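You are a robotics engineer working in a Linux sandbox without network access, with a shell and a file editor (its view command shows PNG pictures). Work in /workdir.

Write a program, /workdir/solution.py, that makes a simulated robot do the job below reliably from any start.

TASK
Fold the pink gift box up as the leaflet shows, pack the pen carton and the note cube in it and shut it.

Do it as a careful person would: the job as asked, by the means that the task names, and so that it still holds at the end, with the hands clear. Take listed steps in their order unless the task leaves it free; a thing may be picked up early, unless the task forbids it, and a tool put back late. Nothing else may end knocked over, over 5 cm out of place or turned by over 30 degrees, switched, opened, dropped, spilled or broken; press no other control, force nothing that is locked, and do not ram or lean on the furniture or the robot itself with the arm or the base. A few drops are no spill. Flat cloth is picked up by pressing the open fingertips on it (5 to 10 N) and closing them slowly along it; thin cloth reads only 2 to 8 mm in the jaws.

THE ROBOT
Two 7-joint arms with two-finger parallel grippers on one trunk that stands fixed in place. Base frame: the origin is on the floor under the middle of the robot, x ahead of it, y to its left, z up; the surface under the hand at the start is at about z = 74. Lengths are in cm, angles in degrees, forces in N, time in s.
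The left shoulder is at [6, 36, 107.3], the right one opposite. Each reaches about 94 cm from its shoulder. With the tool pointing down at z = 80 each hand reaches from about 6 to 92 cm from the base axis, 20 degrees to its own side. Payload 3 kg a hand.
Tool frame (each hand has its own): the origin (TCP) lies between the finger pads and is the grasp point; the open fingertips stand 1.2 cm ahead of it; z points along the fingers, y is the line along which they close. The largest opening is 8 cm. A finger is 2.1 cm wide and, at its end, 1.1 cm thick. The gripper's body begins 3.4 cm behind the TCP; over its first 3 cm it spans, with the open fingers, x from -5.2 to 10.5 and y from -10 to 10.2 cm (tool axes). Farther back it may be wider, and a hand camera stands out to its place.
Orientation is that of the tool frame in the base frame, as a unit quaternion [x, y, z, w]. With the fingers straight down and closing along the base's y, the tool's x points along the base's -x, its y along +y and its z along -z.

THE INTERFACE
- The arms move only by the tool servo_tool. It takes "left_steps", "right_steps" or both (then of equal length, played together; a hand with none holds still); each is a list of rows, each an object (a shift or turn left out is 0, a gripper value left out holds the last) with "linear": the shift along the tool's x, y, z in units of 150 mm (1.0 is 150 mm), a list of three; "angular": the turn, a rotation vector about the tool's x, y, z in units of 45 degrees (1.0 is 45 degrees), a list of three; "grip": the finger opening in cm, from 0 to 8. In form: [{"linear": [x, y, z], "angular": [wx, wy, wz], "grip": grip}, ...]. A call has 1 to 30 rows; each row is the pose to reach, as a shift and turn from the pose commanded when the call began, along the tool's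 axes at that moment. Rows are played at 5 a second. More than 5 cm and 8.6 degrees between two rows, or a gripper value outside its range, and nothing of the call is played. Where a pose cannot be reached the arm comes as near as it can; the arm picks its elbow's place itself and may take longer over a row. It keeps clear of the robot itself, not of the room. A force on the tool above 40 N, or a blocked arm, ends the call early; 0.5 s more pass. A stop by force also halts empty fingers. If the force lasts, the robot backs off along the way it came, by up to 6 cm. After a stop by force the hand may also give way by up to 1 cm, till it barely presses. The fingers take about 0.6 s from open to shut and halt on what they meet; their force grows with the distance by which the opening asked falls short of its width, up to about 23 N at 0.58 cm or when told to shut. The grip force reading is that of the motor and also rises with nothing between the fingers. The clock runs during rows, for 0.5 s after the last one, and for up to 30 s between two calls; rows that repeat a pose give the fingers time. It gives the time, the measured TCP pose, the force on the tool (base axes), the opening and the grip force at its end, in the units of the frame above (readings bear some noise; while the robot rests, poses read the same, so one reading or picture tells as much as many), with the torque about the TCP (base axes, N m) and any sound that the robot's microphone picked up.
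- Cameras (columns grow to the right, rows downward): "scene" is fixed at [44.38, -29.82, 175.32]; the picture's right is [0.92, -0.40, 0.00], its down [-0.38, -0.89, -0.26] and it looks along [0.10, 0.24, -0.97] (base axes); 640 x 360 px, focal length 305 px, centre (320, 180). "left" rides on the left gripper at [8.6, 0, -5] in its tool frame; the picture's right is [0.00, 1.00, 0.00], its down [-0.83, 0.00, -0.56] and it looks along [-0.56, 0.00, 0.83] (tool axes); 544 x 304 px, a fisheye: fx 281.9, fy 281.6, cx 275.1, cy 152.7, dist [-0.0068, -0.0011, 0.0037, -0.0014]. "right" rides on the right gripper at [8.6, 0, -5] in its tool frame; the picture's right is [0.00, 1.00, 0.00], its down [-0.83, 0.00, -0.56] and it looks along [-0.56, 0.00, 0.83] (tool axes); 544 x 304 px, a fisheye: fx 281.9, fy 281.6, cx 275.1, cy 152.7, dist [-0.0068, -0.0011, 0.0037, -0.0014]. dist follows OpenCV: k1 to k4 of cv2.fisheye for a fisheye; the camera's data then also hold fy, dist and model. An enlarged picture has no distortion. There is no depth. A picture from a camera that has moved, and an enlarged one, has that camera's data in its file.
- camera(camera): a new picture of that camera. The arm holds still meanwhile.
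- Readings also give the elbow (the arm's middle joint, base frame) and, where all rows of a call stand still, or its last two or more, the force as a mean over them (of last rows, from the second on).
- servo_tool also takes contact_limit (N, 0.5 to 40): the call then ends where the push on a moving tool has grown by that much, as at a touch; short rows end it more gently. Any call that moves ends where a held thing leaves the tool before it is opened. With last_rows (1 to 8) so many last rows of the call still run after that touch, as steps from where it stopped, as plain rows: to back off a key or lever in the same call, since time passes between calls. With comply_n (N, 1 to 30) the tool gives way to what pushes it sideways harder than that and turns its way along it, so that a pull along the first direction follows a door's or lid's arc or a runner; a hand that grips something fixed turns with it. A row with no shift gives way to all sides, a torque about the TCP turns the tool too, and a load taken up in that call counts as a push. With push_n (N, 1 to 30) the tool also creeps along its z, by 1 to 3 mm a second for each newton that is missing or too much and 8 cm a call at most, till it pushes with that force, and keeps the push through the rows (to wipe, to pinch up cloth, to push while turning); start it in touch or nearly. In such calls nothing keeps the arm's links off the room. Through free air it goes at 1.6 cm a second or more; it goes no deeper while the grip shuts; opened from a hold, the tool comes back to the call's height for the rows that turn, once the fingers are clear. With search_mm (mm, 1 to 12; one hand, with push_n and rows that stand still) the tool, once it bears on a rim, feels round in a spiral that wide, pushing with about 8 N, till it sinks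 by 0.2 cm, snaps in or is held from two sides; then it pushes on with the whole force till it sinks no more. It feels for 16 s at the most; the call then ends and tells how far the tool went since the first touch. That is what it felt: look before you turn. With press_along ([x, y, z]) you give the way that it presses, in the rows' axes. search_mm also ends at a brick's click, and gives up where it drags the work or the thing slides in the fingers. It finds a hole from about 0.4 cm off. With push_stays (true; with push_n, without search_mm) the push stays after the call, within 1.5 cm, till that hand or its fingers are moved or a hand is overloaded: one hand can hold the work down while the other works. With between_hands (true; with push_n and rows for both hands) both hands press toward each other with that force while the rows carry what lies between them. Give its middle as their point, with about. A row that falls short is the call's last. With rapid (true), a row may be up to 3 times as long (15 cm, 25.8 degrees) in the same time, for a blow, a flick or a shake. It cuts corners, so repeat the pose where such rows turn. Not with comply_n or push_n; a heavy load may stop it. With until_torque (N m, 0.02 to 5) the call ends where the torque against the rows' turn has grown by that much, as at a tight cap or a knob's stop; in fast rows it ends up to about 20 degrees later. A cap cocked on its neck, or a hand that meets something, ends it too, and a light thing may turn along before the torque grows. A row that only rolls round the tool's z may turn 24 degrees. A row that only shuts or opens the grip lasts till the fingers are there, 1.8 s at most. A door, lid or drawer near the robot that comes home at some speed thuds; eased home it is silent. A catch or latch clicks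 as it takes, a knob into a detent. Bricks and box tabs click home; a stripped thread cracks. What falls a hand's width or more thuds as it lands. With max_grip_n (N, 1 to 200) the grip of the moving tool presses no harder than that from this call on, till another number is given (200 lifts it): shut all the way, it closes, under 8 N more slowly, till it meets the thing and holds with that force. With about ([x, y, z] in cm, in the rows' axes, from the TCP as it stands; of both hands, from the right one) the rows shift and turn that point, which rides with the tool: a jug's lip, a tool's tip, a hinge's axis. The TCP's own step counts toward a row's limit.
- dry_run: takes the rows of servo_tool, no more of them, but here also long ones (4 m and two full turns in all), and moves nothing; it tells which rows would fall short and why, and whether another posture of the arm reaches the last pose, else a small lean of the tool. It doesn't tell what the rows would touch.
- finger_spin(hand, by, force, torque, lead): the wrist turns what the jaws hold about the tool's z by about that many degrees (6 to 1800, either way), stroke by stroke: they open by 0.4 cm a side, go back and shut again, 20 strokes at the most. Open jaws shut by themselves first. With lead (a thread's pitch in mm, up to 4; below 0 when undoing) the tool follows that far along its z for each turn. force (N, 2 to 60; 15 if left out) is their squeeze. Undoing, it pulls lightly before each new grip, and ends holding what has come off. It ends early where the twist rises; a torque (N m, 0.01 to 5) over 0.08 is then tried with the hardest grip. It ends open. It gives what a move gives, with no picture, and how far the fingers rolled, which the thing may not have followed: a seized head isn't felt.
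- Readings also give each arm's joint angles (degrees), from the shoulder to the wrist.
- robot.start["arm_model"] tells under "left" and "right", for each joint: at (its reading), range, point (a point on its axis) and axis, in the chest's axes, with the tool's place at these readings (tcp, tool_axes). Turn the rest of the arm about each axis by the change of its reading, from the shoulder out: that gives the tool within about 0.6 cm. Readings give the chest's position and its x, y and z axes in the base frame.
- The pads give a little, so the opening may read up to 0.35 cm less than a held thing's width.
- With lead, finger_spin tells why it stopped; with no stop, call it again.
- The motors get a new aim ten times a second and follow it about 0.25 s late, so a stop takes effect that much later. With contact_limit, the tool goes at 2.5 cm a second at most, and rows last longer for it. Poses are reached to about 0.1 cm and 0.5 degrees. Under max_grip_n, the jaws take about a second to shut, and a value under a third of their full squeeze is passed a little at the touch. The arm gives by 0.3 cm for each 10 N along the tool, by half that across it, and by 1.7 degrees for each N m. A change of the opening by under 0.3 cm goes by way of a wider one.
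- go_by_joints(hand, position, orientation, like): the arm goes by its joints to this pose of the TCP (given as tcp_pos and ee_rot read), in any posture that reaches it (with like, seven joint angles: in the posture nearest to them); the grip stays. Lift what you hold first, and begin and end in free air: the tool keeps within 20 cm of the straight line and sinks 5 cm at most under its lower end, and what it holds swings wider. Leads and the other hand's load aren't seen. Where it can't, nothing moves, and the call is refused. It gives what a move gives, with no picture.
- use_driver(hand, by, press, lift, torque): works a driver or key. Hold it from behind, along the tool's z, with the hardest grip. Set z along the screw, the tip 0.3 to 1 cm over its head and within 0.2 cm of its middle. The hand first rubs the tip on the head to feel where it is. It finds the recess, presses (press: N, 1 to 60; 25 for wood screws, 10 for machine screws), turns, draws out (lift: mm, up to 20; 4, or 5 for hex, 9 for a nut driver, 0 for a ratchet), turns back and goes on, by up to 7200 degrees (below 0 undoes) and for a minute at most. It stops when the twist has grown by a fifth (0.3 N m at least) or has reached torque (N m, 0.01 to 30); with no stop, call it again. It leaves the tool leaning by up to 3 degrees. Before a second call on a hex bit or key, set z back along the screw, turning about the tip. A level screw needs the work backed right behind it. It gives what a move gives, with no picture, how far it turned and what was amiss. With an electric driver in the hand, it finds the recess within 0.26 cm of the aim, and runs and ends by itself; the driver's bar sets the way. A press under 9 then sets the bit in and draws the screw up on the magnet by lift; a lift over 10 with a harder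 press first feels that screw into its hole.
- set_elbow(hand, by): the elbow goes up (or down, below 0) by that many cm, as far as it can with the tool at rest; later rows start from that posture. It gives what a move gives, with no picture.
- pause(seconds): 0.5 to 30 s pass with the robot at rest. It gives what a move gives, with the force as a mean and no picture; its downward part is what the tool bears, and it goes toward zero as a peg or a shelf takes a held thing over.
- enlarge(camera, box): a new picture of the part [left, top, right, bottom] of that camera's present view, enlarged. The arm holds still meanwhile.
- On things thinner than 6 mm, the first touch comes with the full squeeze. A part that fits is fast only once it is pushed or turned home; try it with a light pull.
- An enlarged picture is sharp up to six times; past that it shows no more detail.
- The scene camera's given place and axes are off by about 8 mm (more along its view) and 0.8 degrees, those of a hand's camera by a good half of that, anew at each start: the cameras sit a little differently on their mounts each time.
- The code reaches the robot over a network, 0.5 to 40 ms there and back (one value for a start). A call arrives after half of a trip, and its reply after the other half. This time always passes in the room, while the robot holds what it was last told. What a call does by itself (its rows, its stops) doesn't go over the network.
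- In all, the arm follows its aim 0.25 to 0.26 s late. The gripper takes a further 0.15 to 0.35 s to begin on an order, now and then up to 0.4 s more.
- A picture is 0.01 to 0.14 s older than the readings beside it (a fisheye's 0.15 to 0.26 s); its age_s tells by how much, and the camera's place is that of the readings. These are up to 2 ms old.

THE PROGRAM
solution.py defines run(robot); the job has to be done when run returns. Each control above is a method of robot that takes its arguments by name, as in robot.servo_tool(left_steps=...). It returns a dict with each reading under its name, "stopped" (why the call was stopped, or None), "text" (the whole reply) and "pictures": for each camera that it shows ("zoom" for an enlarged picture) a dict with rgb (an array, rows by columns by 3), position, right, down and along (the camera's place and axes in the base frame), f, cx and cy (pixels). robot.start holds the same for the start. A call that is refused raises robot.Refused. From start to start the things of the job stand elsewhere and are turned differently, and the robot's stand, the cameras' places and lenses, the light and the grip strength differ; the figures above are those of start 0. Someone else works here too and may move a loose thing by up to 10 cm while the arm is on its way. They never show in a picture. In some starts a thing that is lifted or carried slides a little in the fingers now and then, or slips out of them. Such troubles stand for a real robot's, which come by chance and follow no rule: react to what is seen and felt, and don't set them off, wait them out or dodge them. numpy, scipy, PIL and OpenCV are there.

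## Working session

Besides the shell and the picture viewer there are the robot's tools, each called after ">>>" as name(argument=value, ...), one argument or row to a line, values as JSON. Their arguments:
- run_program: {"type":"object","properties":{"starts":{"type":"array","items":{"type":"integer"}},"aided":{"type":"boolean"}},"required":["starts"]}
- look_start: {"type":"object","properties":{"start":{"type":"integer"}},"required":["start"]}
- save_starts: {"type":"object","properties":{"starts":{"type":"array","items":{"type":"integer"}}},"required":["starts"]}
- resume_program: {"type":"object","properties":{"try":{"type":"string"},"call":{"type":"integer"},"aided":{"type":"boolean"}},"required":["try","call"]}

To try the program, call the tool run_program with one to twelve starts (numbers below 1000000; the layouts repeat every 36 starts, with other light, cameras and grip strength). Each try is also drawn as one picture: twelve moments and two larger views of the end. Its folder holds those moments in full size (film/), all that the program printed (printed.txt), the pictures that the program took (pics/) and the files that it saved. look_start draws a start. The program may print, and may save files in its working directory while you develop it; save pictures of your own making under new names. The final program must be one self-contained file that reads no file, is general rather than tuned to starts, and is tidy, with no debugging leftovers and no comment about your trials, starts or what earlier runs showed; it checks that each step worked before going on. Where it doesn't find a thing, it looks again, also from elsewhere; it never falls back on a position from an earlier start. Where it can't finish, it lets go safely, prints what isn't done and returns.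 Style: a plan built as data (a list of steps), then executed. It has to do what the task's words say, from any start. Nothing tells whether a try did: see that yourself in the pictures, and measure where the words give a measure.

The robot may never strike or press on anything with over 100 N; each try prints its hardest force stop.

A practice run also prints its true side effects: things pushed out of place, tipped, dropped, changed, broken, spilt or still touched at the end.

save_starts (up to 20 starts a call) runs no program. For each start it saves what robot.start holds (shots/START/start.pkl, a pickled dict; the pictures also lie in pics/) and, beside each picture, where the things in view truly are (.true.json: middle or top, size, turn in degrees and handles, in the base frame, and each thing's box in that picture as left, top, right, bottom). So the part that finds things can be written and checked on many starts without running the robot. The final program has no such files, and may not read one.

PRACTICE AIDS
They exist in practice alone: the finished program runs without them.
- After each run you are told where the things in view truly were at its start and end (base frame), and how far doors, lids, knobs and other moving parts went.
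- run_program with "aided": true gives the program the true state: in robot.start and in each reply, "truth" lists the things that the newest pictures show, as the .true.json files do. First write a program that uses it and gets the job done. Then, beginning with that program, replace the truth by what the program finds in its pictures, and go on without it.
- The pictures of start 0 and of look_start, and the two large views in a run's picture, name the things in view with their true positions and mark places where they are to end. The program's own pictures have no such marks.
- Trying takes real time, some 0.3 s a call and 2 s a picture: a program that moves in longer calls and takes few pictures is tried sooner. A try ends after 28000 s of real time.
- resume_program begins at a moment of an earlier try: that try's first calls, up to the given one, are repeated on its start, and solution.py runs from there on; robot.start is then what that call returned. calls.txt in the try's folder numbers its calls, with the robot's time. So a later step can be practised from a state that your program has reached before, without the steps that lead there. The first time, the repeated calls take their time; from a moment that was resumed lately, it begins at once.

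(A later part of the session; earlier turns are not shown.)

```bash
cd /workdir; cat src/f_close.py src/z_plan.py; cat dev/tail.py; cat dev/s.sh dev/l.sh
```

```text
# ---------------------------------------------------------------- wings and tuck flap

def fold_wing(job, side):
    """Sweep the lid's wing round with one finger and pinch it flat, so that it springs back to just past square."""
    arms, turn = job.arms, from_side(side, 35)

    def behind(u, v, z):
        return job.at(side * (u + 0.6), v + 3.85, z, turn, 5.5)

    arms.move(side, job.at(side * 25, 4, 16, from_side(side, 60), 5.5), job.at(side * 22, 10, 13, turn))
    arms.stage(side, behind(18, 8.4, 11.5))
    arms.move(side, behind(12.3, 8.4, 11.5), speed=3)
    arms.move(side, *(behind(*spot) for spot in ((12.3, 4.6, 11.5), (11.8, 3.4, 11.5), (11, 2.4, 11.8), (9.9, 1.8, 12.4),
                                                 (8.6, 1.8, 13), (7.4, 2, 13), (6.3, 2.3, 13))), STILL, speed=0.6)
    arms.move(side, *(job.at(side * 6.9, 6.3, 13, grip=opening) for opening in (5, 4, 3, 2, 0, 0, 0, 0, 0, 0)))
    layers = arms.gap(side)
    arms.move(side, *[job.at(side * 6.9, 5, 13, grip=5)] * 3, job.at(side * 16, 5, 16), speed=2)
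    arms.move(side, job.at(side * 25, 0, 20, from_side(side, 60)))
    require(0.36 < layers < 0.8, "the wing has not come round")
    job.folds["wing", side] = 95


def on_lid(ajar, along):
    """v and z of a point on the lid, this far from its crease, when the lid is this many degrees from shut."""
    c, s = cos_sin(ajar)
    return np.array([np.interp(ajar, (92, 110), (5.9, 6.45)) - along * c, 5.63 + along * s])


def lid_ajar(job):
    return 180 - job.folds["back"] - job.folds["lid"]


def on_flap(job, ajar, tilt, out=1.1, grip=None):
    """Jaws on the tuck flap, which leans to the front by tilt."""
    c, s = cos_sin(tilt)
    return job.at(-4.5, *(on_lid(ajar, LID) + out * np.array([-s, c])), along_wall(LEFT, 90 - tilt, 7), grip)


def fold_flap(job):
    """Keep the tuck flap upright and lay the lid back under it. The lid stays leaning back, clear for packing."""
    arms = job.arms
    arms.stage(LEFT, job.at(-22, 4, 28, upright(-1, 0), 5), job.at(-8, 6.5, 28), on_flap(job, 93, 0, out=6.5))
    arms.move(LEFT, on_flap(job, 93, 0), speed=2)
    require(0.12 < arms.grip(LEFT, 0) < 0.5, "the tuck flap is not in the fingers")
    arms.move(LEFT, *(on_flap(job, ajar, np.interp(ajar, (116, 170), (0, 17))) for ajar in sweep(93, 170, 6)), *[STILL] * 5)
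    arms.move(LEFT, *(on_flap(job, ajar, 16) for ajar in sweep(162, 128, 7)))
    arms.grip(LEFT, 4)
    arms.move(LEFT, on_flap(job, 128, 16, out=8), job.at(-24, 6, 24, upright(-1, 0), 8), speed=3)
    job.folds.update(back=84, lid=-31, flap=52)
    measure(job, [LEFT], {"lid": 8, "flap": 10})
    require(job.folds["flap"] > 35 and lid_ajar(job) > 118, "tuck flap and lid are not bent as they should be")


# ---------------------------------------------------------------- packing

Berth = namedtuple("Berth", "v turn roll lean release opening")
BERTHS = {PEN: Berth(-2.25, upright(-1, 0), 90, 0, 3.9, 4.7), CUBE: Berth(2.85, FACING, 0, 12, 2.0, 6.5)}
OFF_MIDDLE = 1.0


def pen_in_fingers(job, lean):
    """The middle of the carried pen carton, from the hand's own picture; None if it is gone or hangs askew."""
    view, (tip, turn, _) = job.look(PEN.hand), job.arms.pose(PEN.hand)
    faces = [face * (1, 1, -1) + (0, 0, PEN.size[2] - GRASP_DEPTH) for face in block_faces(PEN.size)]

    def faces_of(values, eye=None):
        return [tip + (turn * about("y", lean + values[3])).apply(face + values[:3]) for face in faces]

    def overlap(values):
        covered = view.cover(faces_of(values)) > 0
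        return (covered & view.colours["blue"]).sum() - (covered & (view.colours["wood"] | view.colours["pink"])).sum()

    guesses = [np.array([slid - OFF_MIDDLE, 0, 0, tilt]) for slid, tilt in product(sweep(-2.5, 2.5, 0.25), (0, -6, 6, 12))]
    values, share = fit_outline([view], faces_of, max(guesses, key=overlap), (0.5, 0.2, 0.3, 5), PEN.colour)
    well_held = holding(job, PEN) and share > 0.3 and abs(values[0] + OFF_MIDDLE) < 3 and abs(values[3]) < 15
    return np.vstack(faces_of(values)).mean(0) if well_held else None


def lower_into_box(job, item, lean):
    """Carry the held item in from the front and let it down over its berth. Tells whether it is still well held.

    The pen carton has to lie in the very middle, to leave room for the lid's wings at both its ends.
    """
    arms, side, berth = job.arms, item.hand, BERTHS[item]
    u, v, _ = (0, berth.v, 0) + OFF_MIDDLE * berth.turn.apply([1, 0, 0])
    if not arms.move(side, job.at(side * 25, -8, 4.5, berth.turn * about("y", -lean)), job.at(side * 21, -8, 8), speed=3.5):
        return False
    measure(job, [-side])
    arms.stage(side, job.at(0, -8, 8), job.at(u, v, 8), speed=3.5)
    for height in (8, berth.release):
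        arms.move(side, job.at(u, v, height), STILL, speed=0.8, contact_limit=6)
        if not holding(job, item):
            return False
        if item is PEN:
            middle = pen_in_fingers(job, lean)
            if middle is None:
                return False
            u -= job.box.local(middle)[0]
            arms.move(side, job.at(u, v, job.box.local(arms.aim[side].tip)[2]), STILL, speed=0.5, contact_limit=6)
    return True


def packed(job, item, view):
    """Does this picture from above show the item on its berth?"""
    place, _ = fit_item(item, Place(*job.box.point((0, BERTHS[item].v, 0))[:2], job.box.yaw), [view], CARD)
    u, v, _ = job.box.local((place.x, place.y, 0))
    top = view.cover([place.point(block_faces(item.size)[1])]) > 0
    return view.colours[item.colour][top].mean() > 0.2 and abs(u) < 9 - item.size[0] / 2 and abs(v) < 6 - item.size[1] / 2


def pack(job, item):
    arms, side, berth = job.arms, item.hand, BERTHS[item]
    for _ in range(4):
        lean = pick_up(job, item, berth.roll, berth.lean, OFF_MIDDLE)
        arrived = lower_into_box(job, item, lean)
        arms.grip(side, berth.opening)
        arms.move(side, arms.shifted(side, (0, 0, 5)), speed=1.5)
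        u, v, _ = job.box.local(arms.aim[side].tip)
        if not arrived:
            arms.move(side, job.at(u, min(v, -2), 24))
        arms.stage(side, job.at(0, -2.5 * (item is PEN), 14, berth.turn, 8))
        view = job.look(side)
        arms.move(side, job.at(0, -9, 16), job.at(side * 27, -9, 22))
        measure_afresh(job)
        if packed(job, item, view):
            return
        job.items[item] = find_item(job, item, job.look_with_both() + [job.look("scene")])
        u, v, _ = job.box.local((*job.items[item][:2], 0))
        require(abs(u) > 12 or abs(v) > 8, f"the {item.name} has come to lie badly in the box")
    raise Failed(f"the {item.name} keeps slipping from the fingers")


# ---------------------------------------------------------------- shutting the lid

def behind_lid(job, ajar, gap=0.0):
    """Shut fingertips that push the lid from behind: on its far edge at first, then nearer its crease."""
    (c, s), (lean_c, lean_s) = cos_sin(ajar), cos_sin(15)
    face = on_lid(ajar, np.interp(ajar, (47, 55, 72, 80), (6, 7, 11, LID))) + (CARD / 2 + gap) * np.array([s, c])
    tip = face + 1.05 * np.clip((ajar - 15) / 4, -1, 1) * np.array([lean_c, -lean_s])
    tip -= np.interp(ajar, (67, 80), (0, 0.9)) * np.array([lean_s, lean_c])
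    way = job.at(0, *tip, upright(0, 1) * about("y", -15), 0)
    return way._replace(turn=reaching(LEFT, job.box.point((0, tip[0] + 3.5, 0))) * way.turn)


def at_front(job, v, z):
    return job.at(0, v, z, from_front(35), 4)


def against_flap(job, ajar, bend):
    """Fingertips that hold the tuck flap at this angle to the lid, as near its edge as the front wall allows."""
    (c, s), edge = cos_sin(bend - ajar), on_lid(ajar, LID)
    along = min(3.5, (edge[1] - 6.7) / max(s, 0.1))
    standoff = CARD / 2 + 1.05 * abs(cos_sin(bend - ajar - 55)[1])
    return at_front(job, *(edge - along * np.array([c, s]) + standoff * np.array([-s, c])))


def bring_lid_down(job):
    """With the right hand as a stop on the front wall, push the lid till it is two thirds shut."""
    arms, ajar = job.arms, lid_ajar(job) + 3
    start = behind_lid(job, ajar, gap=1.5)
    arms.together({LEFT: [job.at(-24, 8, 27, upright(-1, 1), 0), job.at(-12, 17, 27, upright(0, 1)),
                          start._replace(tip=np.append(start.tip[:2], TABLE + 25))],
                   RIGHT: [job.at(22, -14, 18, upright(1, 0), 4), job.at(10, -16, 14, upright(0.3, 1)), at_front(job, -13, 9)]})
    arms.settle({LEFT: [start], RIGHT: [at_front(job, -8, 6.4)]}, speed=3)
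    arms.move(RIGHT, at_front(job, -6.2, 5.7))
    arms.move(LEFT, *(behind_lid(job, angle) for angle in sweep(ajar, 35, 4)), STILL)
    arms.move(RIGHT, at_front(job, -7.5, 6.1), at_front(job, -12, 6.5), at_front(job, -12, 13), STILL, speed=2)
    job.folds.update(back=91, lid=48)
    measure(job, [RIGHT], {"lid": 3, "flap": 5})


def tuck_flap_in(job):
    """Bend the flap under from the front, lower it behind the front wall, and press the lid. Tells whether it went home."""
    arms = job.arms
    arms.move(RIGHT, *(against_flap(job, 35, bend) for bend in sweep(35, 112, 5)), STILL)
    ajar = sweep(35, 17, 1.5)
    arms.together({LEFT: [behind_lid(job, angle) for angle in ajar],
                   RIGHT: [against_flap(job, angle, np.interp(angle, (17, 24, 29, 35), (106, 116, 116, 112))) for angle in ajar]})
    arms.move(RIGHT, at_front(job, -9, 6.7), at_front(job, -9, 4), speed=1)
    shut = WALL + CARD / 2 + corner_drop(arms.aim[LEFT].turn)
    arms.move(LEFT, job.at(0, -0.3, shut - 0.5), speed=0.25, contact_limit=16)
    home = arms.pose(LEFT).tip[2] - TABLE < shut + 0.3
    arms.move(RIGHT, at_front(job, -6.6, 4), STILL, STILL, speed=0.4, contact_limit=5)
    arms.together({LEFT: [arms.shifted(LEFT, (0, 0, 1)), arms.shifted(LEFT, (0, 0, 20))],
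                   RIGHT: [at_front(job, -9, 4.5), at_front(job, -15, 11)]}, speed=2)
    arms.together({LEFT: [job.at(-16, 4, 27, upright(-1, 1))], RIGHT: [job.at(12, -16, 16, upright(0.5, 1))]})
    return home


def shut_lid(job):
    for _ in range(3):
        bring_lid_down(job)
        home = tuck_flap_in(job)
        stand_by(job, LEFT, RIGHT)
        job.arms.wait(3)
        job.folds.update(back=90, lid=90, flap=88)
        measure(job, SIDES, {"lid": 4}, [{"lid": lid, "flap": flap} for lid, flap in ((75, 92), (55, 65), (35, 62))])
        if home and lid_ajar(job) < 12:
            return
        require(lid_ajar(job) > 28, "the lid stays ajar")
    raise Failed("the tuck flap does not go in")


# ---------------------------------------------------------------- the plan

PLAN = [
    ("look over the table", survey),
    ("set the pen carton aside", set_aside, PEN),
    ("set the note cube aside", set_aside, CUBE),
    ("slide the flat box to the table's edge", slide_to_edge),
    ("lift the front wall", break_front_crease),
    ("carry the box onto the table", carry_blank_in),
    ("bend the back crease", break_back_crease),
    ("stand the front wall up", set_front_wall),
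    ("stand the back wall up", set_back_wall),
    ("hold the box with the right hand", hold_box, RIGHT, 7, 12, 2.4),
    ("fold the left ears in", fold_ears, LEFT),
    ("raise the left side", raise_side, LEFT, 73),
    ("fold the left inner wall over", fold_inner_wall, LEFT, 73),
    ("hold the back wall upright", steady_lid, RIGHT),
    ("lock the left side", lock_side, LEFT),
    ("let go of the back wall", leave_lid, RIGHT),
    ("look at the box", measure_afresh),
    ("hold the box with the left hand", hold_box, LEFT, 7, 12, 2.4),
    ("fold the right ears in", fold_ears, RIGHT),
    ("press the right ears home", press_ears_home, RIGHT),
    ("raise the right side", raise_side, RIGHT, 85),
    ("fold the right inner wall over", fold_inner_wall, RIGHT, 85),
    ("lock the right side", lock_side, RIGHT),
    ("fold the right wing", fold_wing, RIGHT),
    ("let go of the box", release_box),
    ("hold the box with the right hand", hold_box, RIGHT, 1.6, 7, 3.2),
    ("fold the left wing", fold_wing, LEFT),
    ("fold the tuck flap", fold_flap),
    ("let go of the box", release_box),
    ("pack the pen carton", pack, PEN),
    ("pack the note cube", pack, CUBE),
    ("shut the lid", shut_lid),
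]


def let_go_safely(job):
    """Set down what is carried, open the jaws and draw both hands back."""
    arms = job.arms
    for side in SIDES:
        with suppress(Failed, job.robot.Refused):
            if arms.gap(side) > 3 and arms.reading[NAME[side] + "_gripper_force"] > 5:
                arms.move(side, arms.shifted(side, (0, 0, TABLE - arms.aim[side].tip[2])), speed=1, contact_limit=5)
            arms.grip(side, arms.gap(side) + 2)
        with suppress(Failed, job.robot.Refused):
            back = arms.aim[side].turn.apply([0, 0, -7])
            arms.move(side, arms.shifted(side, back), arms.shifted(side, back + (0, 0, 12)), speed=2)


def run(robot):
    job = Job(robot)
    for number, (title, step, *details) in enumerate(PLAN):
        try:
            step(job, *details)
            require(job.anchor is None or job.anchor.holds(), "the front wall has slipped from the fingers")
        except (Failed, robot.Refused) as trouble:
            let_go_safely(job)
            print(f"Could not {title}: {trouble}.")
            print("Not done:", "; ".join(entry[0] for entry in PLAN[number:]))
            return
    print("The box is folded, packed and shut.")

# ======== DEV TAIL
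import pickle,traceback,time as _t
np.set_printoptions(precision=2,suppress=True,linewidth=220,formatter={'float_kind':lambda x:'%g'%(round(x,2)+0)})
def log(*a): print(*a,file=open('log.txt','a'))
class Spy:
    def __init__(s,r,n0=0): s.r=r; s.start=r.start; s.Refused=r.Refused; s.n=n0; s.T={}; s.seen=[]; s.job=None; s.note(r.start); s.verbose=True; s.t=0
    def note(s,r):
        t=r.get('truth')
        if t:
            if isinstance(t,dict): t=t.get('things',[])
            s.seen=[]
            for x in t:
                n=x['name'].replace('pink gift box ','').replace('pink gift box','box'); s.T[n]=x; s.seen.append(n)
    def __getattr__(s,name):
        f=getattr(s.r,name)
        def call(**k):
            r=f(**k); s.n+=1; s.note(r); s.t=r.get('time_s',s.t)
            if name in('servo_tool','go_by_joints','set_elbow'):
                msg=[l[:150] for l in r['text'].split('\n') if not l.startswith(('time_s','left_','right_','chest','left joints','right joints','stops so far'))]
                msg=['TOUCH' if 'as much as was asked' in m else m for m in msg]
                B=s.job.box or ROOM; o=[]
                for h in ('left','right'):
                    if h+'_steps' in k or k.get('hand')==h:
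                        R=Rotation.from_quat(r[h+'_ee_rot']); F=about('z',-B.yaw).apply(r[h+'_contact_force'])
                        q=B.local(np.array(r[h+'_tcp_pos'])+R.apply(TIP)); o.append(f"{h[0]}({q[0]:.1f},{q[1]:.1f},{q[2]:.{2 if abs(q[2])<.7 else 1}f})"+(f" F{F.round()}" if np.linalg.norm(F)>2.5 else '')+f" g{r[h+'_finger_gap']}"+(f" J{np.round(r[h+'_joint angles']).astype(int)}" if msg and msg!=['TOUCH'] else ''))
                    elif np.linalg.norm(r[h+'_contact_force'])>4: o.append(f"[{h[0]}F{about('z',-B.yaw).apply(r[h+'_contact_force']).round()}]")
                log('!' if msg and msg!=['TOUCH'] else ' ',f'#{s.n}',*o,*msg,s.angles())
            return r
        return call
    def angles(s,full=False):
        A={''.join(w[0] for w in n.split()):round(s.T[n]['now']) for n in sorted(s.seen) if 'now' in s.T[n]}
        old=s.__dict__.setdefault('old',{}); d={k:v for k,v in A.items() if abs(v-old.get(k,0))>(-1 if full and v else 1)}; old.update(d)
        b=s.T.get('box'); bb=b and (b['centre'][0],b['centre'][1],b['yaw'],b['tilt']); out=''
        if bb and (full or np.abs(np.subtract(bb,s.__dict__.get('ob',(0,0,0,0)))).max()>.25): s.ob=bb; out='box%s '%(bb,)
        return out+' '.join(f'{k}={v}' for k,v in d.items())
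def _wrap(name,show):
    f=globals()[name]
    def g(*a,**k):
        r=f(*a,**k); log('   ',name,show(a,r)); return r
    globals()[name]=g
def _err(p,n,per=360):
    t=SPY.T.get(n)
    return np.array(p).round(1) if not t else f"{np.array(p).round(1)} err {np.array([p.x-t['centre'][0],p.y-t['centre'][1],wrapped(p.yaw-t['yaw'],per)]).round(1)}"
_wrap('fit_box',lambda a,r:f"{_err(r[0],'box')} share {r[2]:.2f} { {k:round(r[1][k]) for k in a[2]} }")
_wrap('calibrate',lambda a,r:f"{_err(r[0],'box')} share {r[1]:.2f} {a[2][LEFT]} {a[2][RIGHT]}")
_wrap('fit_item',lambda a,r:f"{_err(r[0],a[0].name,a[0].period)} share {r[1]:.2f}")
_wrap('search_item',lambda a,r:f"{a[0].name} {_err(r[1],a[0].name,a[0].period)} score {r[0]:.2f}")
_wrap('packed',lambda a,r:r)
_wrap('pen_in_fingers',lambda a,r:r if r is None else a[0].box.local(r))
_wrap('search_box',lambda a,r:_err(r,'box'))
def dev(robot,first=0,last=None,state=None,n0=0,plan=None,peek=True):
    global SPY
    SPY=Spy(robot,n0); job=SPY.job=Job(SPY)
    if state:
        import base64,zlib
        S=pickle.loads(zlib.decompress(base64.b64decode(state)))
        for k in ('box','edge_place','flat_place','work_place'): S[k]=Place(*S[k])
        S['items']={it:Place(*S['items'][it.name]) for it in ITEMS}
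        job.arms.aim={s:Way(p,Rotation.from_quat(q)) for s,(p,q) in S.pop('aim').items()}
        A=S.pop('anchor'); job.__dict__.update(S)
        if A:
            job.anchor=Anchor(job,*A[:4])
            if len(A)>4: job.anchor.frame=Place(*A[4])
    for number,(title,step,*d) in list(enumerate(plan or PLAN))[first:last]:
        if job.table is not None:
            S={k:v for k,v in job.__dict__.items() if k not in('robot','arms')}
            for k in ('box','edge_place','flat_place','work_place'): S[k]=tuple(S[k])
            S['items']={it.name:tuple(p) for it,p in job.items.items()}; S['aim']={s:(w.tip,w.turn.as_quat()) for s,w in job.arms.aim.items()}
            S['anchor']=job.anchor and (job.anchor.side,job.anchor.u,job.anchor.lean,job.anchor.out,tuple(job.anchor.frame))
            pickle.dump(S,open(f'state_{number}_{SPY.n}.pkl','wb'))
        n=SPY.n
        if peek and number>4: SPY.camera(camera='scene')
        log(f'== {number} {title} after call {n} t={SPY.t}',SPY.angles(True))
        try: step(job,*d)
        except Exception as e:
            log('FAILED',number,title,repr(e),traceback.format_exc()[-700:] if not isinstance(e,Failed) else ''); print('FAILED',title,e); break
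        if step is survey: log('   places',np.array([job.edge_place,job.flat_place,job.work_place])[:,:2].round(1).tolist())
    else:
        if peek: SPY.camera(camera='scene')
        log('== END',SPY.n,SPY.t,SPY.angles(True))
    return job
#!/bin/bash
# s.sh N: short summary of the last N tries: warnings, bad fits, state at some steps, failure context
cd /workdir; for d in $(ls -d runs/* | tail -${1:-1}); do echo "$d"; python3 - $d <<'P'
import sys,re
L=open(sys.argv[1]+'/log.txt').read().split('\n'); step=''
fail=[i for i,l in enumerate(L) if l.startswith('FAILED')]
lo=max([i for i,l in enumerate(L) if l.startswith('== ')]) if fail else 10**9
for i,l in enumerate(L):
    if i>=lo: print(l[:330 if l[:1] in '!F' else 170]); continue
    if l.startswith('== '):
        step=l.split()[1]
        if step in('0','4','END'): print(l[:200])
        if step=='29': print('  ',re.findall(r'(?:llw|rlw|tf|\bl)=-?\d+',l))
    elif 'places' in l: print(l)
    elif l.startswith('!') and 'click' not in l: print(step,l[:300])
    elif 'err' in l and 'search' not in l:
        e=[float(x) for x in re.search(r'err \[([^\]]*)',l).group(1).split()]; sh=float(re.search(r'share ([\d.]+)',l).group(1))
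        if (max(abs(e[0]),abs(e[1]))>.45 or abs(e[2])>1.6 or sh<.5) and step not in('31',) and "'outer'" not in l: print(step,l[:130])
    elif l.startswith('  #'):
        F=[abs(float(x)) for m in re.findall(r'F\[([^\]]*)',l) for x in m.split()]
        if F and max(F)>27: print(step,l[:170])
    elif 'packed False' in l or 'pen_in_fingers None' in l: print(step,l)
P
done
#!/bin/bash
# l.sh N [v]: logs of the last N tries (v = every call)
cd /workdir; for d in $(ls -d runs/* | tail -${1:-1}); do echo $d; if [ "$2" = v ]; then cut -c1-${3:-170} $d/log.txt; else grep -v -E '^  #|search_item' $d/log.txt | cut -c1-${3:-190}; fi; done
```

```bash
cd /workdir; ls runs | tail -20; grep -h "other arm" runs/*/log.txt | cut -c1-400 | tail -30; cat dev/ik.py | head -80
```

```text
064_start30
065_start30
066_start30
067_start30
068_start30
069_start30
070_start30
071_start0
071_start17
071_start18
071_start8
072_start0
072_start18
072_start26
072_start3
073_start17
073_start18
073_start2
073_start20
074_start20
#22 r tip=[ 7.26 -5.56  4.02] e=0.00 F=[-0.3  0.7 -0.5] g=0.0 right hand out of reach, approached as far as the arm can: row 13 (row 13: the arm would meet the other arm; s
#23 r tip=[ 7.24 -5.58  4.03] e=0.00 F=[0.3 0.3 0.6] g=0.0 right hand out of reach, approached as far as the arm can: row 1 (row 1: the arm would meet the other arm; sho
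#24 r tip=[ 6.96 -5.6   4.04] e=0.00 F=[ 0.4 -0.1  0.3] g=0.0 right hand out of reach, approached as far as the arm can: row 17 (row 17: the arm would meet the other arm; s
#25 r tip=[ 6.95 -5.6   4.04] e=0.00 F=[ 0.1  0.4 -0.3] g=0.0 right hand out of reach, approached as far as the arm can: row 1 (row 1: the arm would meet the other arm; sho
#27 r tip=[ 7.02 -5.46  4.04] e=0.00 F=[ 0.   0.1 -0.3] g=0.0 right hand out of reach, approached as far as the arm can: row 16 (row 16: the arm would meet the other arm; s
#28 r tip=[ 7.06 -5.46  4.02] e=0.00 F=[-0.  -0.2  1.2] g=0.0 right hand out of reach, approached as far as the arm can: row 1 (row 1: the arm would meet the other arm; sho
#18 l tip=[-4.76 -3.18  8.13] e=0.00 F=[ 0.1  0.  -1.2] g=4.04 left hand out of reach, approached as far as the arm can: row 26 (row 26: the arm would meet the other arm; sh
#20 l tip=[-4.76 -3.18  8.13] e=0.00 F=[0.8 0.1 1.1] g=4.93 left hand out of reach, approached as far as the arm can: row 5 (row 5: the arm would meet the other arm; shor
! #72 r[ 7.5 -3.6  9.7] F[ 2.  0. -3.] g0.29 J[ -6  16  41 142 -20  29 -39] right hand out of reach, approached as far as the arm can: row 9 (row 9: the arm would meet the other arm; short by 0.9 cm and 3.0 degrees) box(48.2, 0.0, -90.0, 33) bw=27 fw=58 l=6
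! #49 l[-17.2  -7.9   0. ] F[-3.  1.  2.] g0.0 J[  1  34  24 131 -39  22 -31] left hand out of reach, approached as far as the arm can: row 14 (row 14: the arm would meet the other arm; short by 0.6 cm and 0.0 degrees) box(50.6, -8.3, -114.0, 0) 
! #58 l(-16.9,7.7,14.1) g5.99 J[  -6   -4   24  155    3   30 -106] r(0.9,-6.3,11.4) g3.0 J[  34   12   24  139  -10   30 -113] right hand out of reach, approached as far as the arm can: row 15 (row 15: the arm would meet the other arm; short by 1.2 cm and 0.0 degrees) 
! #202 [lF[0 -1 11]] r(9.6,-2.3,2.4) g0.0 J[ 53  28 -16 138 -30   4  70] right hand out of reach, approached as far as the arm can: row 5 (row 5: the arm would meet the other arm; short by 0.5 cm and 0.0 degrees) rfe=140
! #98 [lF[-1 -1 15]] r(7.7,-2.0,11.2) F[0 -3 -1] g0.24 J[ 12  24  30 124  -2  39 -48] right hand out of reach, approached as far as the arm can: row 11 (row 11: the arm would meet the other arm; short by 1.1 cm and 4.0 degrees) box(48.8, 10.4, -89.0, 42) bw=34 fw=58 l=8
! #161 r(7.3,-5.6,12.2) g0.0 J[ 24  17  20 133   0  23 -47] right hand out of reach, approached as far as the arm can: row 2 (row 2: the arm would meet the other arm; short by 3.1 cm and 2.0 degrees) lbe=95
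! #127 l(-11.4,-2.1,13.9) g0.0 J[  9   7  21 140  -5  33 -56] left hand out of reach, approached as far as the arm can: row 3 (row 3: the arm would meet the other arm; short by 2.0 cm and 0.0 degrees) 
! #204 [lF[-2 0 9]] r(12.0,-2.6,2.4) g0.0 J[ 60  31 -18 134 -12   6  57] right hand out of reach, approached as far as the arm can: row 3 (row 3: the arm would meet the other arm; short by 1.1 cm and 0.0 degrees) rfe=83
import numpy as np,pickle
from scipy.spatial.transform import Rotation as Rot
from scipy.optimize import least_squares
S=pickle.load(open('/workdir/shots/0/start.pkl','rb'))
M=S['arm_model']; CH=np.array([0,0,107.3])
def rod(a,t):
    K=np.array([[0,-a[2],a[1]],[a[2],0,-a[0]],[-a[1],a[0],0]]); return np.eye(3)+np.sin(t)*K+(1-np.cos(t))*K@K
def fk(h,q):
    m=M[h]; R=np.eye(3); t=np.zeros(3); pts=[]; ax=[]
    for i in range(7):
        a=np.array(m['axis'][i]); a=a/np.linalg.norm(a); p=np.array(m['point'][i])
        pts.append(R@p+t+CH); ax.append(R@a)
        r=rod(a,np.radians(q[i]-m['at'][i])); t=R@(p-r@p)+t; R=R@r
    return R@np.array(m['tcp'])+t+CH,R@np.array(m['tool_axes']).T,np.array(pts),np.array(ax)
def step(h,q,p,R,n=30,null=.3):
    rg=np.array(M[h]['range'],float); mid=rg.mean(1); half=(rg[:,1]-rg[:,0])/2; q=np.array(q,float)
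    for k in range(n):
        P,Q,pts,ax=fk(h,q)
        e=np.r_[(p-P)/30,Rot.from_matrix(R@Q.T).as_rotvec()]
        J=np.vstack([np.cross(ax,P-pts).T/30,ax.T]); Jp=J.T@np.linalg.inv(J@J.T+1e-3*np.eye(6))
        x=(q-mid)/half; g=-x**7*null
        dq=Jp@e+(np.eye(7)-np.linalg.pinv(J)@J)@g
        q=np.clip(q+np.degrees(np.clip(dq,-.2,.2)),rg[:,0]+2,rg[:,1]-2)
    P,Q,pts,ax=fk(h,q)
    return q,np.linalg.norm(P-p),np.degrees(Rot.from_matrix(R@Q.T).magnitude()),pts
def follow(h,poses,q=None):
    q=M[h]['at'] if q is None else q; out=[]
    for p,R in poses:
        P,Q,_,_=fk(h,q); rv=Rot.from_matrix(Q.T@R.as_matrix()).as_rotvec()
        for k in range(1,9): q,e,a,pts=step(h,q,P+(p-P)*k/8,Q@Rot.from_rotvec(rv*k/8).as_matrix(),4 if k<8 else 15)
        out.append((q,e,a,pts))
    return out
```

```bash
cd /workdir; for d in runs/073*17* runs/073*18*; do echo $d; ls $d; tail -14 $d/log.txt | cut -c1-420; done; cat dev/geo.py | head -80
```

```text
runs/073_start17
calls.txt
film
film.png
log.txt
pics
printed.txt
solution.py
state_1_10.pkl
state_2_21.pkl
state_3_32.pkl
state_4_95.pkl
state_5_107.pkl
state_6_115.pkl
state_7_125.pkl
  #116 l(-7.9,8.8,5.9) g0.02 
  #117 l(-8.0,8.9,1.7) g0.02 
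  #118 l(-7.9,9.0,0.63) F[-1 -3 9] g0.02 
  #119 l(-7.9,9.0,0.61) F[-2 -5 13] g0.02 
  #120 [lF[0 -1 13]] r(7.7,0.8,12.7) F[1 -2 0] g0.27 box(52.7, -0.1, -89.0, 57) bw=54 fw=54 l=3
  #121 [lF[0 -3 12]] r(7.6,-5.1,7.7) F[-4 3 -1] g0.27 box(50.4, 0.0, -90.0, 25) bw=25 fw=56 l=1
  #122 l(-8.0,9.1,2.0) g0.02 
  #123 l(-17.8,-0.0,20.1) g8.0 
  #124 r(7.5,-7.0,2.5) g0.27 box(49.9, 0.0, -90.0, 1) bw=20 fw=61
    fit_box [49.8 0.1 -90.2] err [-0.1 0.1 -0.2] share 0.78 {'back': 20}
== 7 stand the front wall up after call 125 t=207.3 box(49.9, 0.0, -90.0, 1) bw=20 fw=61
  #126 r(7.7,-4.8,2.4) F[1 0 2] g0.27 box(49.6, 0.0, -90.0, 0) fw=119
! #127 l(-11.4,-2.1,13.9) g0.0 J[  9   7  21 140  -5  33 -56] left hand out of reach, approached as far as the arm can: row 3 (row 3: the arm would meet the other arm; short by 2.0 cm and 0.0 degrees) 
FAILED 7 stand the front wall up OutOfReach("a pose is out of the arm's reach") 
runs/073_start18
calls.txt
film
film.png
log.txt
pics
printed.txt
solution.py
state_10_137.pkl
state_11_146.pkl
state_12_153.pkl
state_13_158.pkl
state_14_164.pkl
state_15_177.pkl
state_16_178.pkl
state_17_182.pkl
state_18_192.pkl
state_19_201.pkl
state_1_10.pkl
state_2_21.pkl
state_3_32.pkl
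state_4_75.pkl
state_5_87.pkl
state_6_95.pkl
state_7_104.pkl
state_8_116.pkl
state_9_127.pkl
== 18 fold the right ears in after call 192 t=385.5 box(50.1, 10.7, -90.0, 0) bw=91 fw=88 lbe=90 lfe=90 liw=98 llw=-1 low=90 lwt=81 l=1 rfe=-1 tf=1
  #193 [lF[0 2 9]] r(19.5,-6.0,9.8) g2.98 
  #194 [lF[1 -2 10]] r(17.3,-6.2,1.9) g2.98 
  #195 [lF[0 0 9]] r(11.7,-1.0,1.5) g2.98 box(50.2, 10.8, -89.0, 0) rfe=63
  #196 [lF[0 -1 10]] r(13.3,4.0,1.5) g6.97 box(50.1, 10.7, -90.0, 0) rfe=30
  #197 [lF[0 0 8]] r(11.0,1.3,1.5) g2.01 rbe=74
  #198 [lF[1 0 9]] r(16.7,0.2,1.9) g7.98 rbe=37
  #199 [lF[0 -1 8]] r(9.7,0.2,1.5) F[3 0 0] g5.36 rbe=93 rfe=94
  #201 [lF[-1 1 8]] r(25.1,-3.7,3.8) g0.0 rfe=53
== 19 press the right ears home after call 201 t=411.0 box(50.1, 10.7, -90.0, 0) bw=91 fw=88 lbe=90 lfe=90 liw=98 llw=-1 low=90 lwt=81 rfe=53
  #202 [lF[0 -1 10]] r(26.1,-2.0,11.7) g0.0 
  #203 [lF[-3 0 8]] r(15.1,-2.7,2.2) F[1 0 3] g0.0 rbe=53
! #204 [lF[-2 0 9]] r(12.0,-2.6,2.4) g0.0 J[ 60  31 -18 134 -12   6  57] right hand out of reach, approached as far as the arm can: row 3 (row 3: the arm would meet the other arm; short by 1.1 cm and 0.0 degrees) rfe=83
FAILED 19 press the right ears home OutOfReach("a pose is out of the arm's reach") 
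import numpy as np,cv2,sys
sys.path.insert(0,'/workdir/dev')
exec(open('/workdir/dev/lib0.py').read()); exec(open('/workdir/dev/st1.py').read())
def hinge(p,ax,a):
    T=np.eye(4); R=Rot.from_rotvec(np.array(ax,float)*np.radians(a)).as_matrix(); T[:3,:3]=R; T[:3,3]=np.array(p)-R@np.array(p); return T
def panels(A):
    g=lambda k:A.get(k,0); I=np.eye(4); I[2,3]=.15; out={}
    rc=lambda u,a,b:[(-u,a),(u,a),(u,b),(-u,b)]
    F=I@hinge((0,-5.9,0),(-1,0,0),g('fw')); B=I@hinge((0,5.9,0),(1,0,0),g('bw')); L=B@hinge((0,11.4,0),(1,0,0),g('l')); T=L@hinge((0,22.85,0),(1,0,0),g('tf'))
    out['floor']=(I,rc(9.83,-5.9,5.9)); out['fw']=(F,rc(9.49,-11.4,-5.9)); out['bw']=(B,rc(9.49,5.9,11.4)); out['l']=(L,rc(8.7,11.4,22.85))
    out['tf']=(T,[(-8.2,22.85),(8.2,22.85),(8.2,26.5),(7,27.75),(-7,27.75),(-8.2,26.5)])
    for n,s in (('l',-1),('r',1)):
        ax=(0,-s,0); m=lambda P,t=1:[(s*u,t*v) for u,v in P]
        ear=[(9.49,6.15),(14.9,6.15),(14.8,9.7),(12.4,11.1),(9.49,11.2)]
        out[n+'fe']=(F@hinge((s*9.49,0,0),ax,g(n+'fe')),m(ear,-1)); out[n+'be']=(B@hinge((s*9.49,0,0),ax,g(n+'be')),m(ear))
        out[n+'lw']=(L@hinge((s*8.7,0,0),ax,g(n+'lw')),m([(8.7,11.7),(10.3,12.5),(11.7,14),(13.1,16.5),(13.2,20.6),(8.7,22.3)]))
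        O=I@hinge((s*9.83,0,0),ax,g(n+'ow')); W=O@hinge((s*15.33,0,0),ax,g(n+'wt')); N=W@hinge((s*16,0,0),ax,g(n+'iw'))
        out[n+'ow']=(O,m([(9.83,-5.9),(15.33,-5.9),(15.33,5.9),(9.83,5.9)])); out[n+'wt']=(W,m([(15.33,-5.9),(16,-5.6),(16,5.6),(15.33,5.9)]))
        out[n+'iw']=(N,m([(16,-5.6),(21.5,-5.3),(21.5,5.3),(16,5.6)]))
    return out
def blk(x,y,z,st=.6):
    ax=[np.linspace(a,b,max(2,int(np.ceil(abs(b-a)/st))+1)) for a,b in (x,y,z)]
    G=np.stack(np.meshgrid(*ax,indexing='ij'),-1); k=np.zeros(G.shape[:3],bool); k[[0,-1]]=1; k[:,[0,-1]]=1; k[:,:,[0,-1]]=1
    return G[k]
def hand(g):
    H={}
    tip=blk((-1.05,1.05),(g/2,g/2+1.1),(-.6,1.2),.3); arm=blk((-1.05,1.05),(0,1.2),(-3.4,-.6),.3); arm[:,1]+=g/2+np.clip((-.6-arm[:,2])*.95,0,1.4)
    H['tip']=np.vstack([tip,tip*[1,-1,1]]); H['finger']=np.vstack([arm,arm*[1,-1,1]])
    H['body']=blk((-1.9,1.9),(-10.1,10.1),(-10.5,-3.4)); H['black']=blk((-5.2,-2.7),(-1.7,1.7),(-8,-4.4))
    H['cam']=np.vstack([Ry(-34).apply(blk((-1.5,1.5),(-1.5,1.5),(-1.5,1.5)))+[9.3,0,-6.5],np.linspace((3,0,-9.3),(8.4,0,-7.2),10)])
    a,z=np.meshgrid(np.linspace(0,6.28,36),np.linspace(-28,-11,18)); H['wrist']=np.vstack([np.stack([4.4*np.cos(a),4.4*np.sin(a),z],-1).reshape(-1,3),Rz(-135).apply(blk((3,9),(-2,2),(-14.5,-11)))])
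    return H
def pdist(P,T,poly):
    Q=(P-T[:3,3])@T[:3,:3]; V=np.array(poly,float); E=np.roll(V,-1,0)-V
    d=Q[:,None,:2]-V; t=np.clip((d*E).sum(-1)/(E*E).sum(-1),0,1); e=np.linalg.norm(d-t[...,None]*E,axis=-1).min(1)
    c=E[:,0]*d[...,1]-E[:,1]*d[...,0]; e[(c>=0).all(1)|(c<=0).all(1)]=0
    return np.hypot(e,Q[:,2])-.15
def place(p,R,g,off=(0,0,1.2)):
    return {k:R.apply(P-np.array(off))+np.array(p) for k,P in hand(g).items()}
def clear(p,R,g,A,off=(0,0,1.2),lim=1.0,other=None):
    H=place(p,R,g,off); out=[]
    for k,P in H.items():
        if P[:,2].min()<lim and k not in('tip',): out.append(f'{k}/table {P[:,2].min():.1f}')
        for n,(T,poly) in panels(A).items():
            d=pdist(P,T,poly).min()
            if d<(lim if k not in ('tip','finger') else .25): out.append(f'{k}/{n} {d:.1f}')
    if other:
        from scipy.spatial import cKDTree
        out.append('hands %.1f'%cKDTree(np.vstack(list(other.values()))).query(np.vstack(list(H.values())))[0].min())
    return ', '.join(out)
def draw(A,hands,name='/tmp/m.png',s=12):
    ims=[]
    for ax in ((0,1),(0,2),(1,2)):
        im=np.full((480,600,3),255,np.uint8); o=np.array([300,300 if ax[1]==1 else 420])
        px=lambda P:(P[:,ax]*[s,-s]+o).astype(np.int32)
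        for H,c in zip(hands,((200,100,0),(0,150,0),(0,0,0))):
            for P in H.values():
                for q in px(P): cv2.circle(im,tuple(map(int,q)),0,c,-1)
        for T,poly in panels(A).values():
            P=np.c_[np.array(poly),np.zeros(len(poly))]@T[:3,:3].T+T[:3,3]; cv2.polylines(im,[px(P)],True,(120,0,220),1)
        ims.append(im)
    cv2.imwrite(name,np.hstack(ims))
```

```bash
cd /workdir; tail -5 runs/073_start17/calls.txt | cut -c1-600; ls runs/073_start17/pics | tail -5; cat runs/073_start17/pics/$(ls runs/073_start17/pics | grep -v true | grep json | tail -1) | head -40; cat runs/065_start30/log.txt | cut -c1-260 | head -70
```

```text
123 205.1 s servo_tool
124 207.3 s servo_tool
125 207.3 s camera
126 210.7 s servo_tool
127 212.0 s servo_tool
130_right.png
133_left.json
133_left.png
151_left.json
151_left.png
{"position": [49.85, 26.52, 100.3], "right": [1.0, -0.0047, 0.001], "down": [-0.0045, -0.8245, 0.5659], "along": [-0.0019, -0.5659, -0.8245], "f": 281.9, "cx": 275.1, "cy": 152.7, "fy": 281.6, "dist": [-0.0068, -0.0011, 0.0037, -0.0014], "model": "fisheye", "age_s": 0.181}== END 0 0 
[19.7, 21.1, 16.4, 149.0, 46.1, 3.4, -101.4] [53.2, 27.4, -17.4, 139.5, -32.4, 2.9, 71.1] [42.55, 13.24, 77.64]
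  #1 [lF[0 -1 11]] r(24.9,-1.9,29.7) g0.0 
  #2 l(-7.1,-6.0,2.5) g3.94 
  #3 l(-10.1,-6.9,31.6) g3.94 
  #4 l(-10.1,0.0,31.7) g3.94 
  #5 r(24.9,0.1,31.8) g0.0 
(-1, 0) (1, 0) ['10.2', '9.3shoulder)', '14.9', '9.1', '10.2', '14.4'] [17 -13 8 134 2 59 -67] [59 -18 -35 135 -12 61 -59]
  #6 r(25.0,0.0,32.0) g0.0 
(-1, 0) (0, -1) ['12.4', '9.3shoulder)', '14.9', '9.2', '10.2', '15.7'] [17 -13 8 134 2 59 -67] [45 -16 -23 135 -7 60 27]
  #7 r(25.0,0.1,32.1) g0.0 
(-1, 0) (0, 1) ['12.6', '9.3shoulder)', '15.0', '9.2', '10.2', '15.4'] [17 -13 8 134 2 59 -67] [73 -23 -48 134 -19 63 -144]
  #8 l(-10.1,-0.0,31.9) g3.94 
  #9 r(24.9,-0.0,32.0) g0.0 
(0, -1) (1, 0) ['11.4', '10.0shoulder)', '15.6', '9.2', '15.7', '14.9'] [8 -14 16 133 5 60 21] [59 -19 -35 135 -12 61 -59]
  #10 r(25.0,0.0,32.0) g0.0 
(0, -1) (0, -1) ['11.4', '10.0shoulder)', '15.6', '9.2', '15.7', '15.7'] [8 -14 16 133 5 60 21] [46 -17 -23 135 -8 60 27]
  #11 r(25.0,-0.0,32.0) g0.0 
(0, -1) (0, 1) ['12.1', '9.2shoulder)', '15.6', '9.2', '16.0', '15.4'] [8 -14 16 133 5 60 21] [74 -24 -48 135 -20 63 -143]
  #12 l(-10.0,-0.0,32.0) g3.94 
  #13 r(25.0,-0.0,32.0) g0.0 
(0, 1) (1, 0) ['12.6', '9.2shoulder)', '14.7', '9.2', '15.6', '13.9'] [26 -13 -1 133 0 60 -155] [58 -18 -34 135 -12 61 -59]
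  #14 r(25.0,0.0,32.0) g0.0 
(0, 1) (0, -1) ['12.6', '9.2shoulder)', '14.7', '9.2', '15.6', '16.0'] [26 -13 -1 133 0 60 -155] [45 -16 -22 135 -7 60 27]
  #15 r(25.0,-0.0,32.0) g0.0 
(0, 1) (0, 1) ['12.6', '9.2shoulder)', '14.6', '9.2', '15.6', '15.6'] [26 -13 -1 133 0 60 -155] [73 -23 -47 134 -18 63 -144]
```

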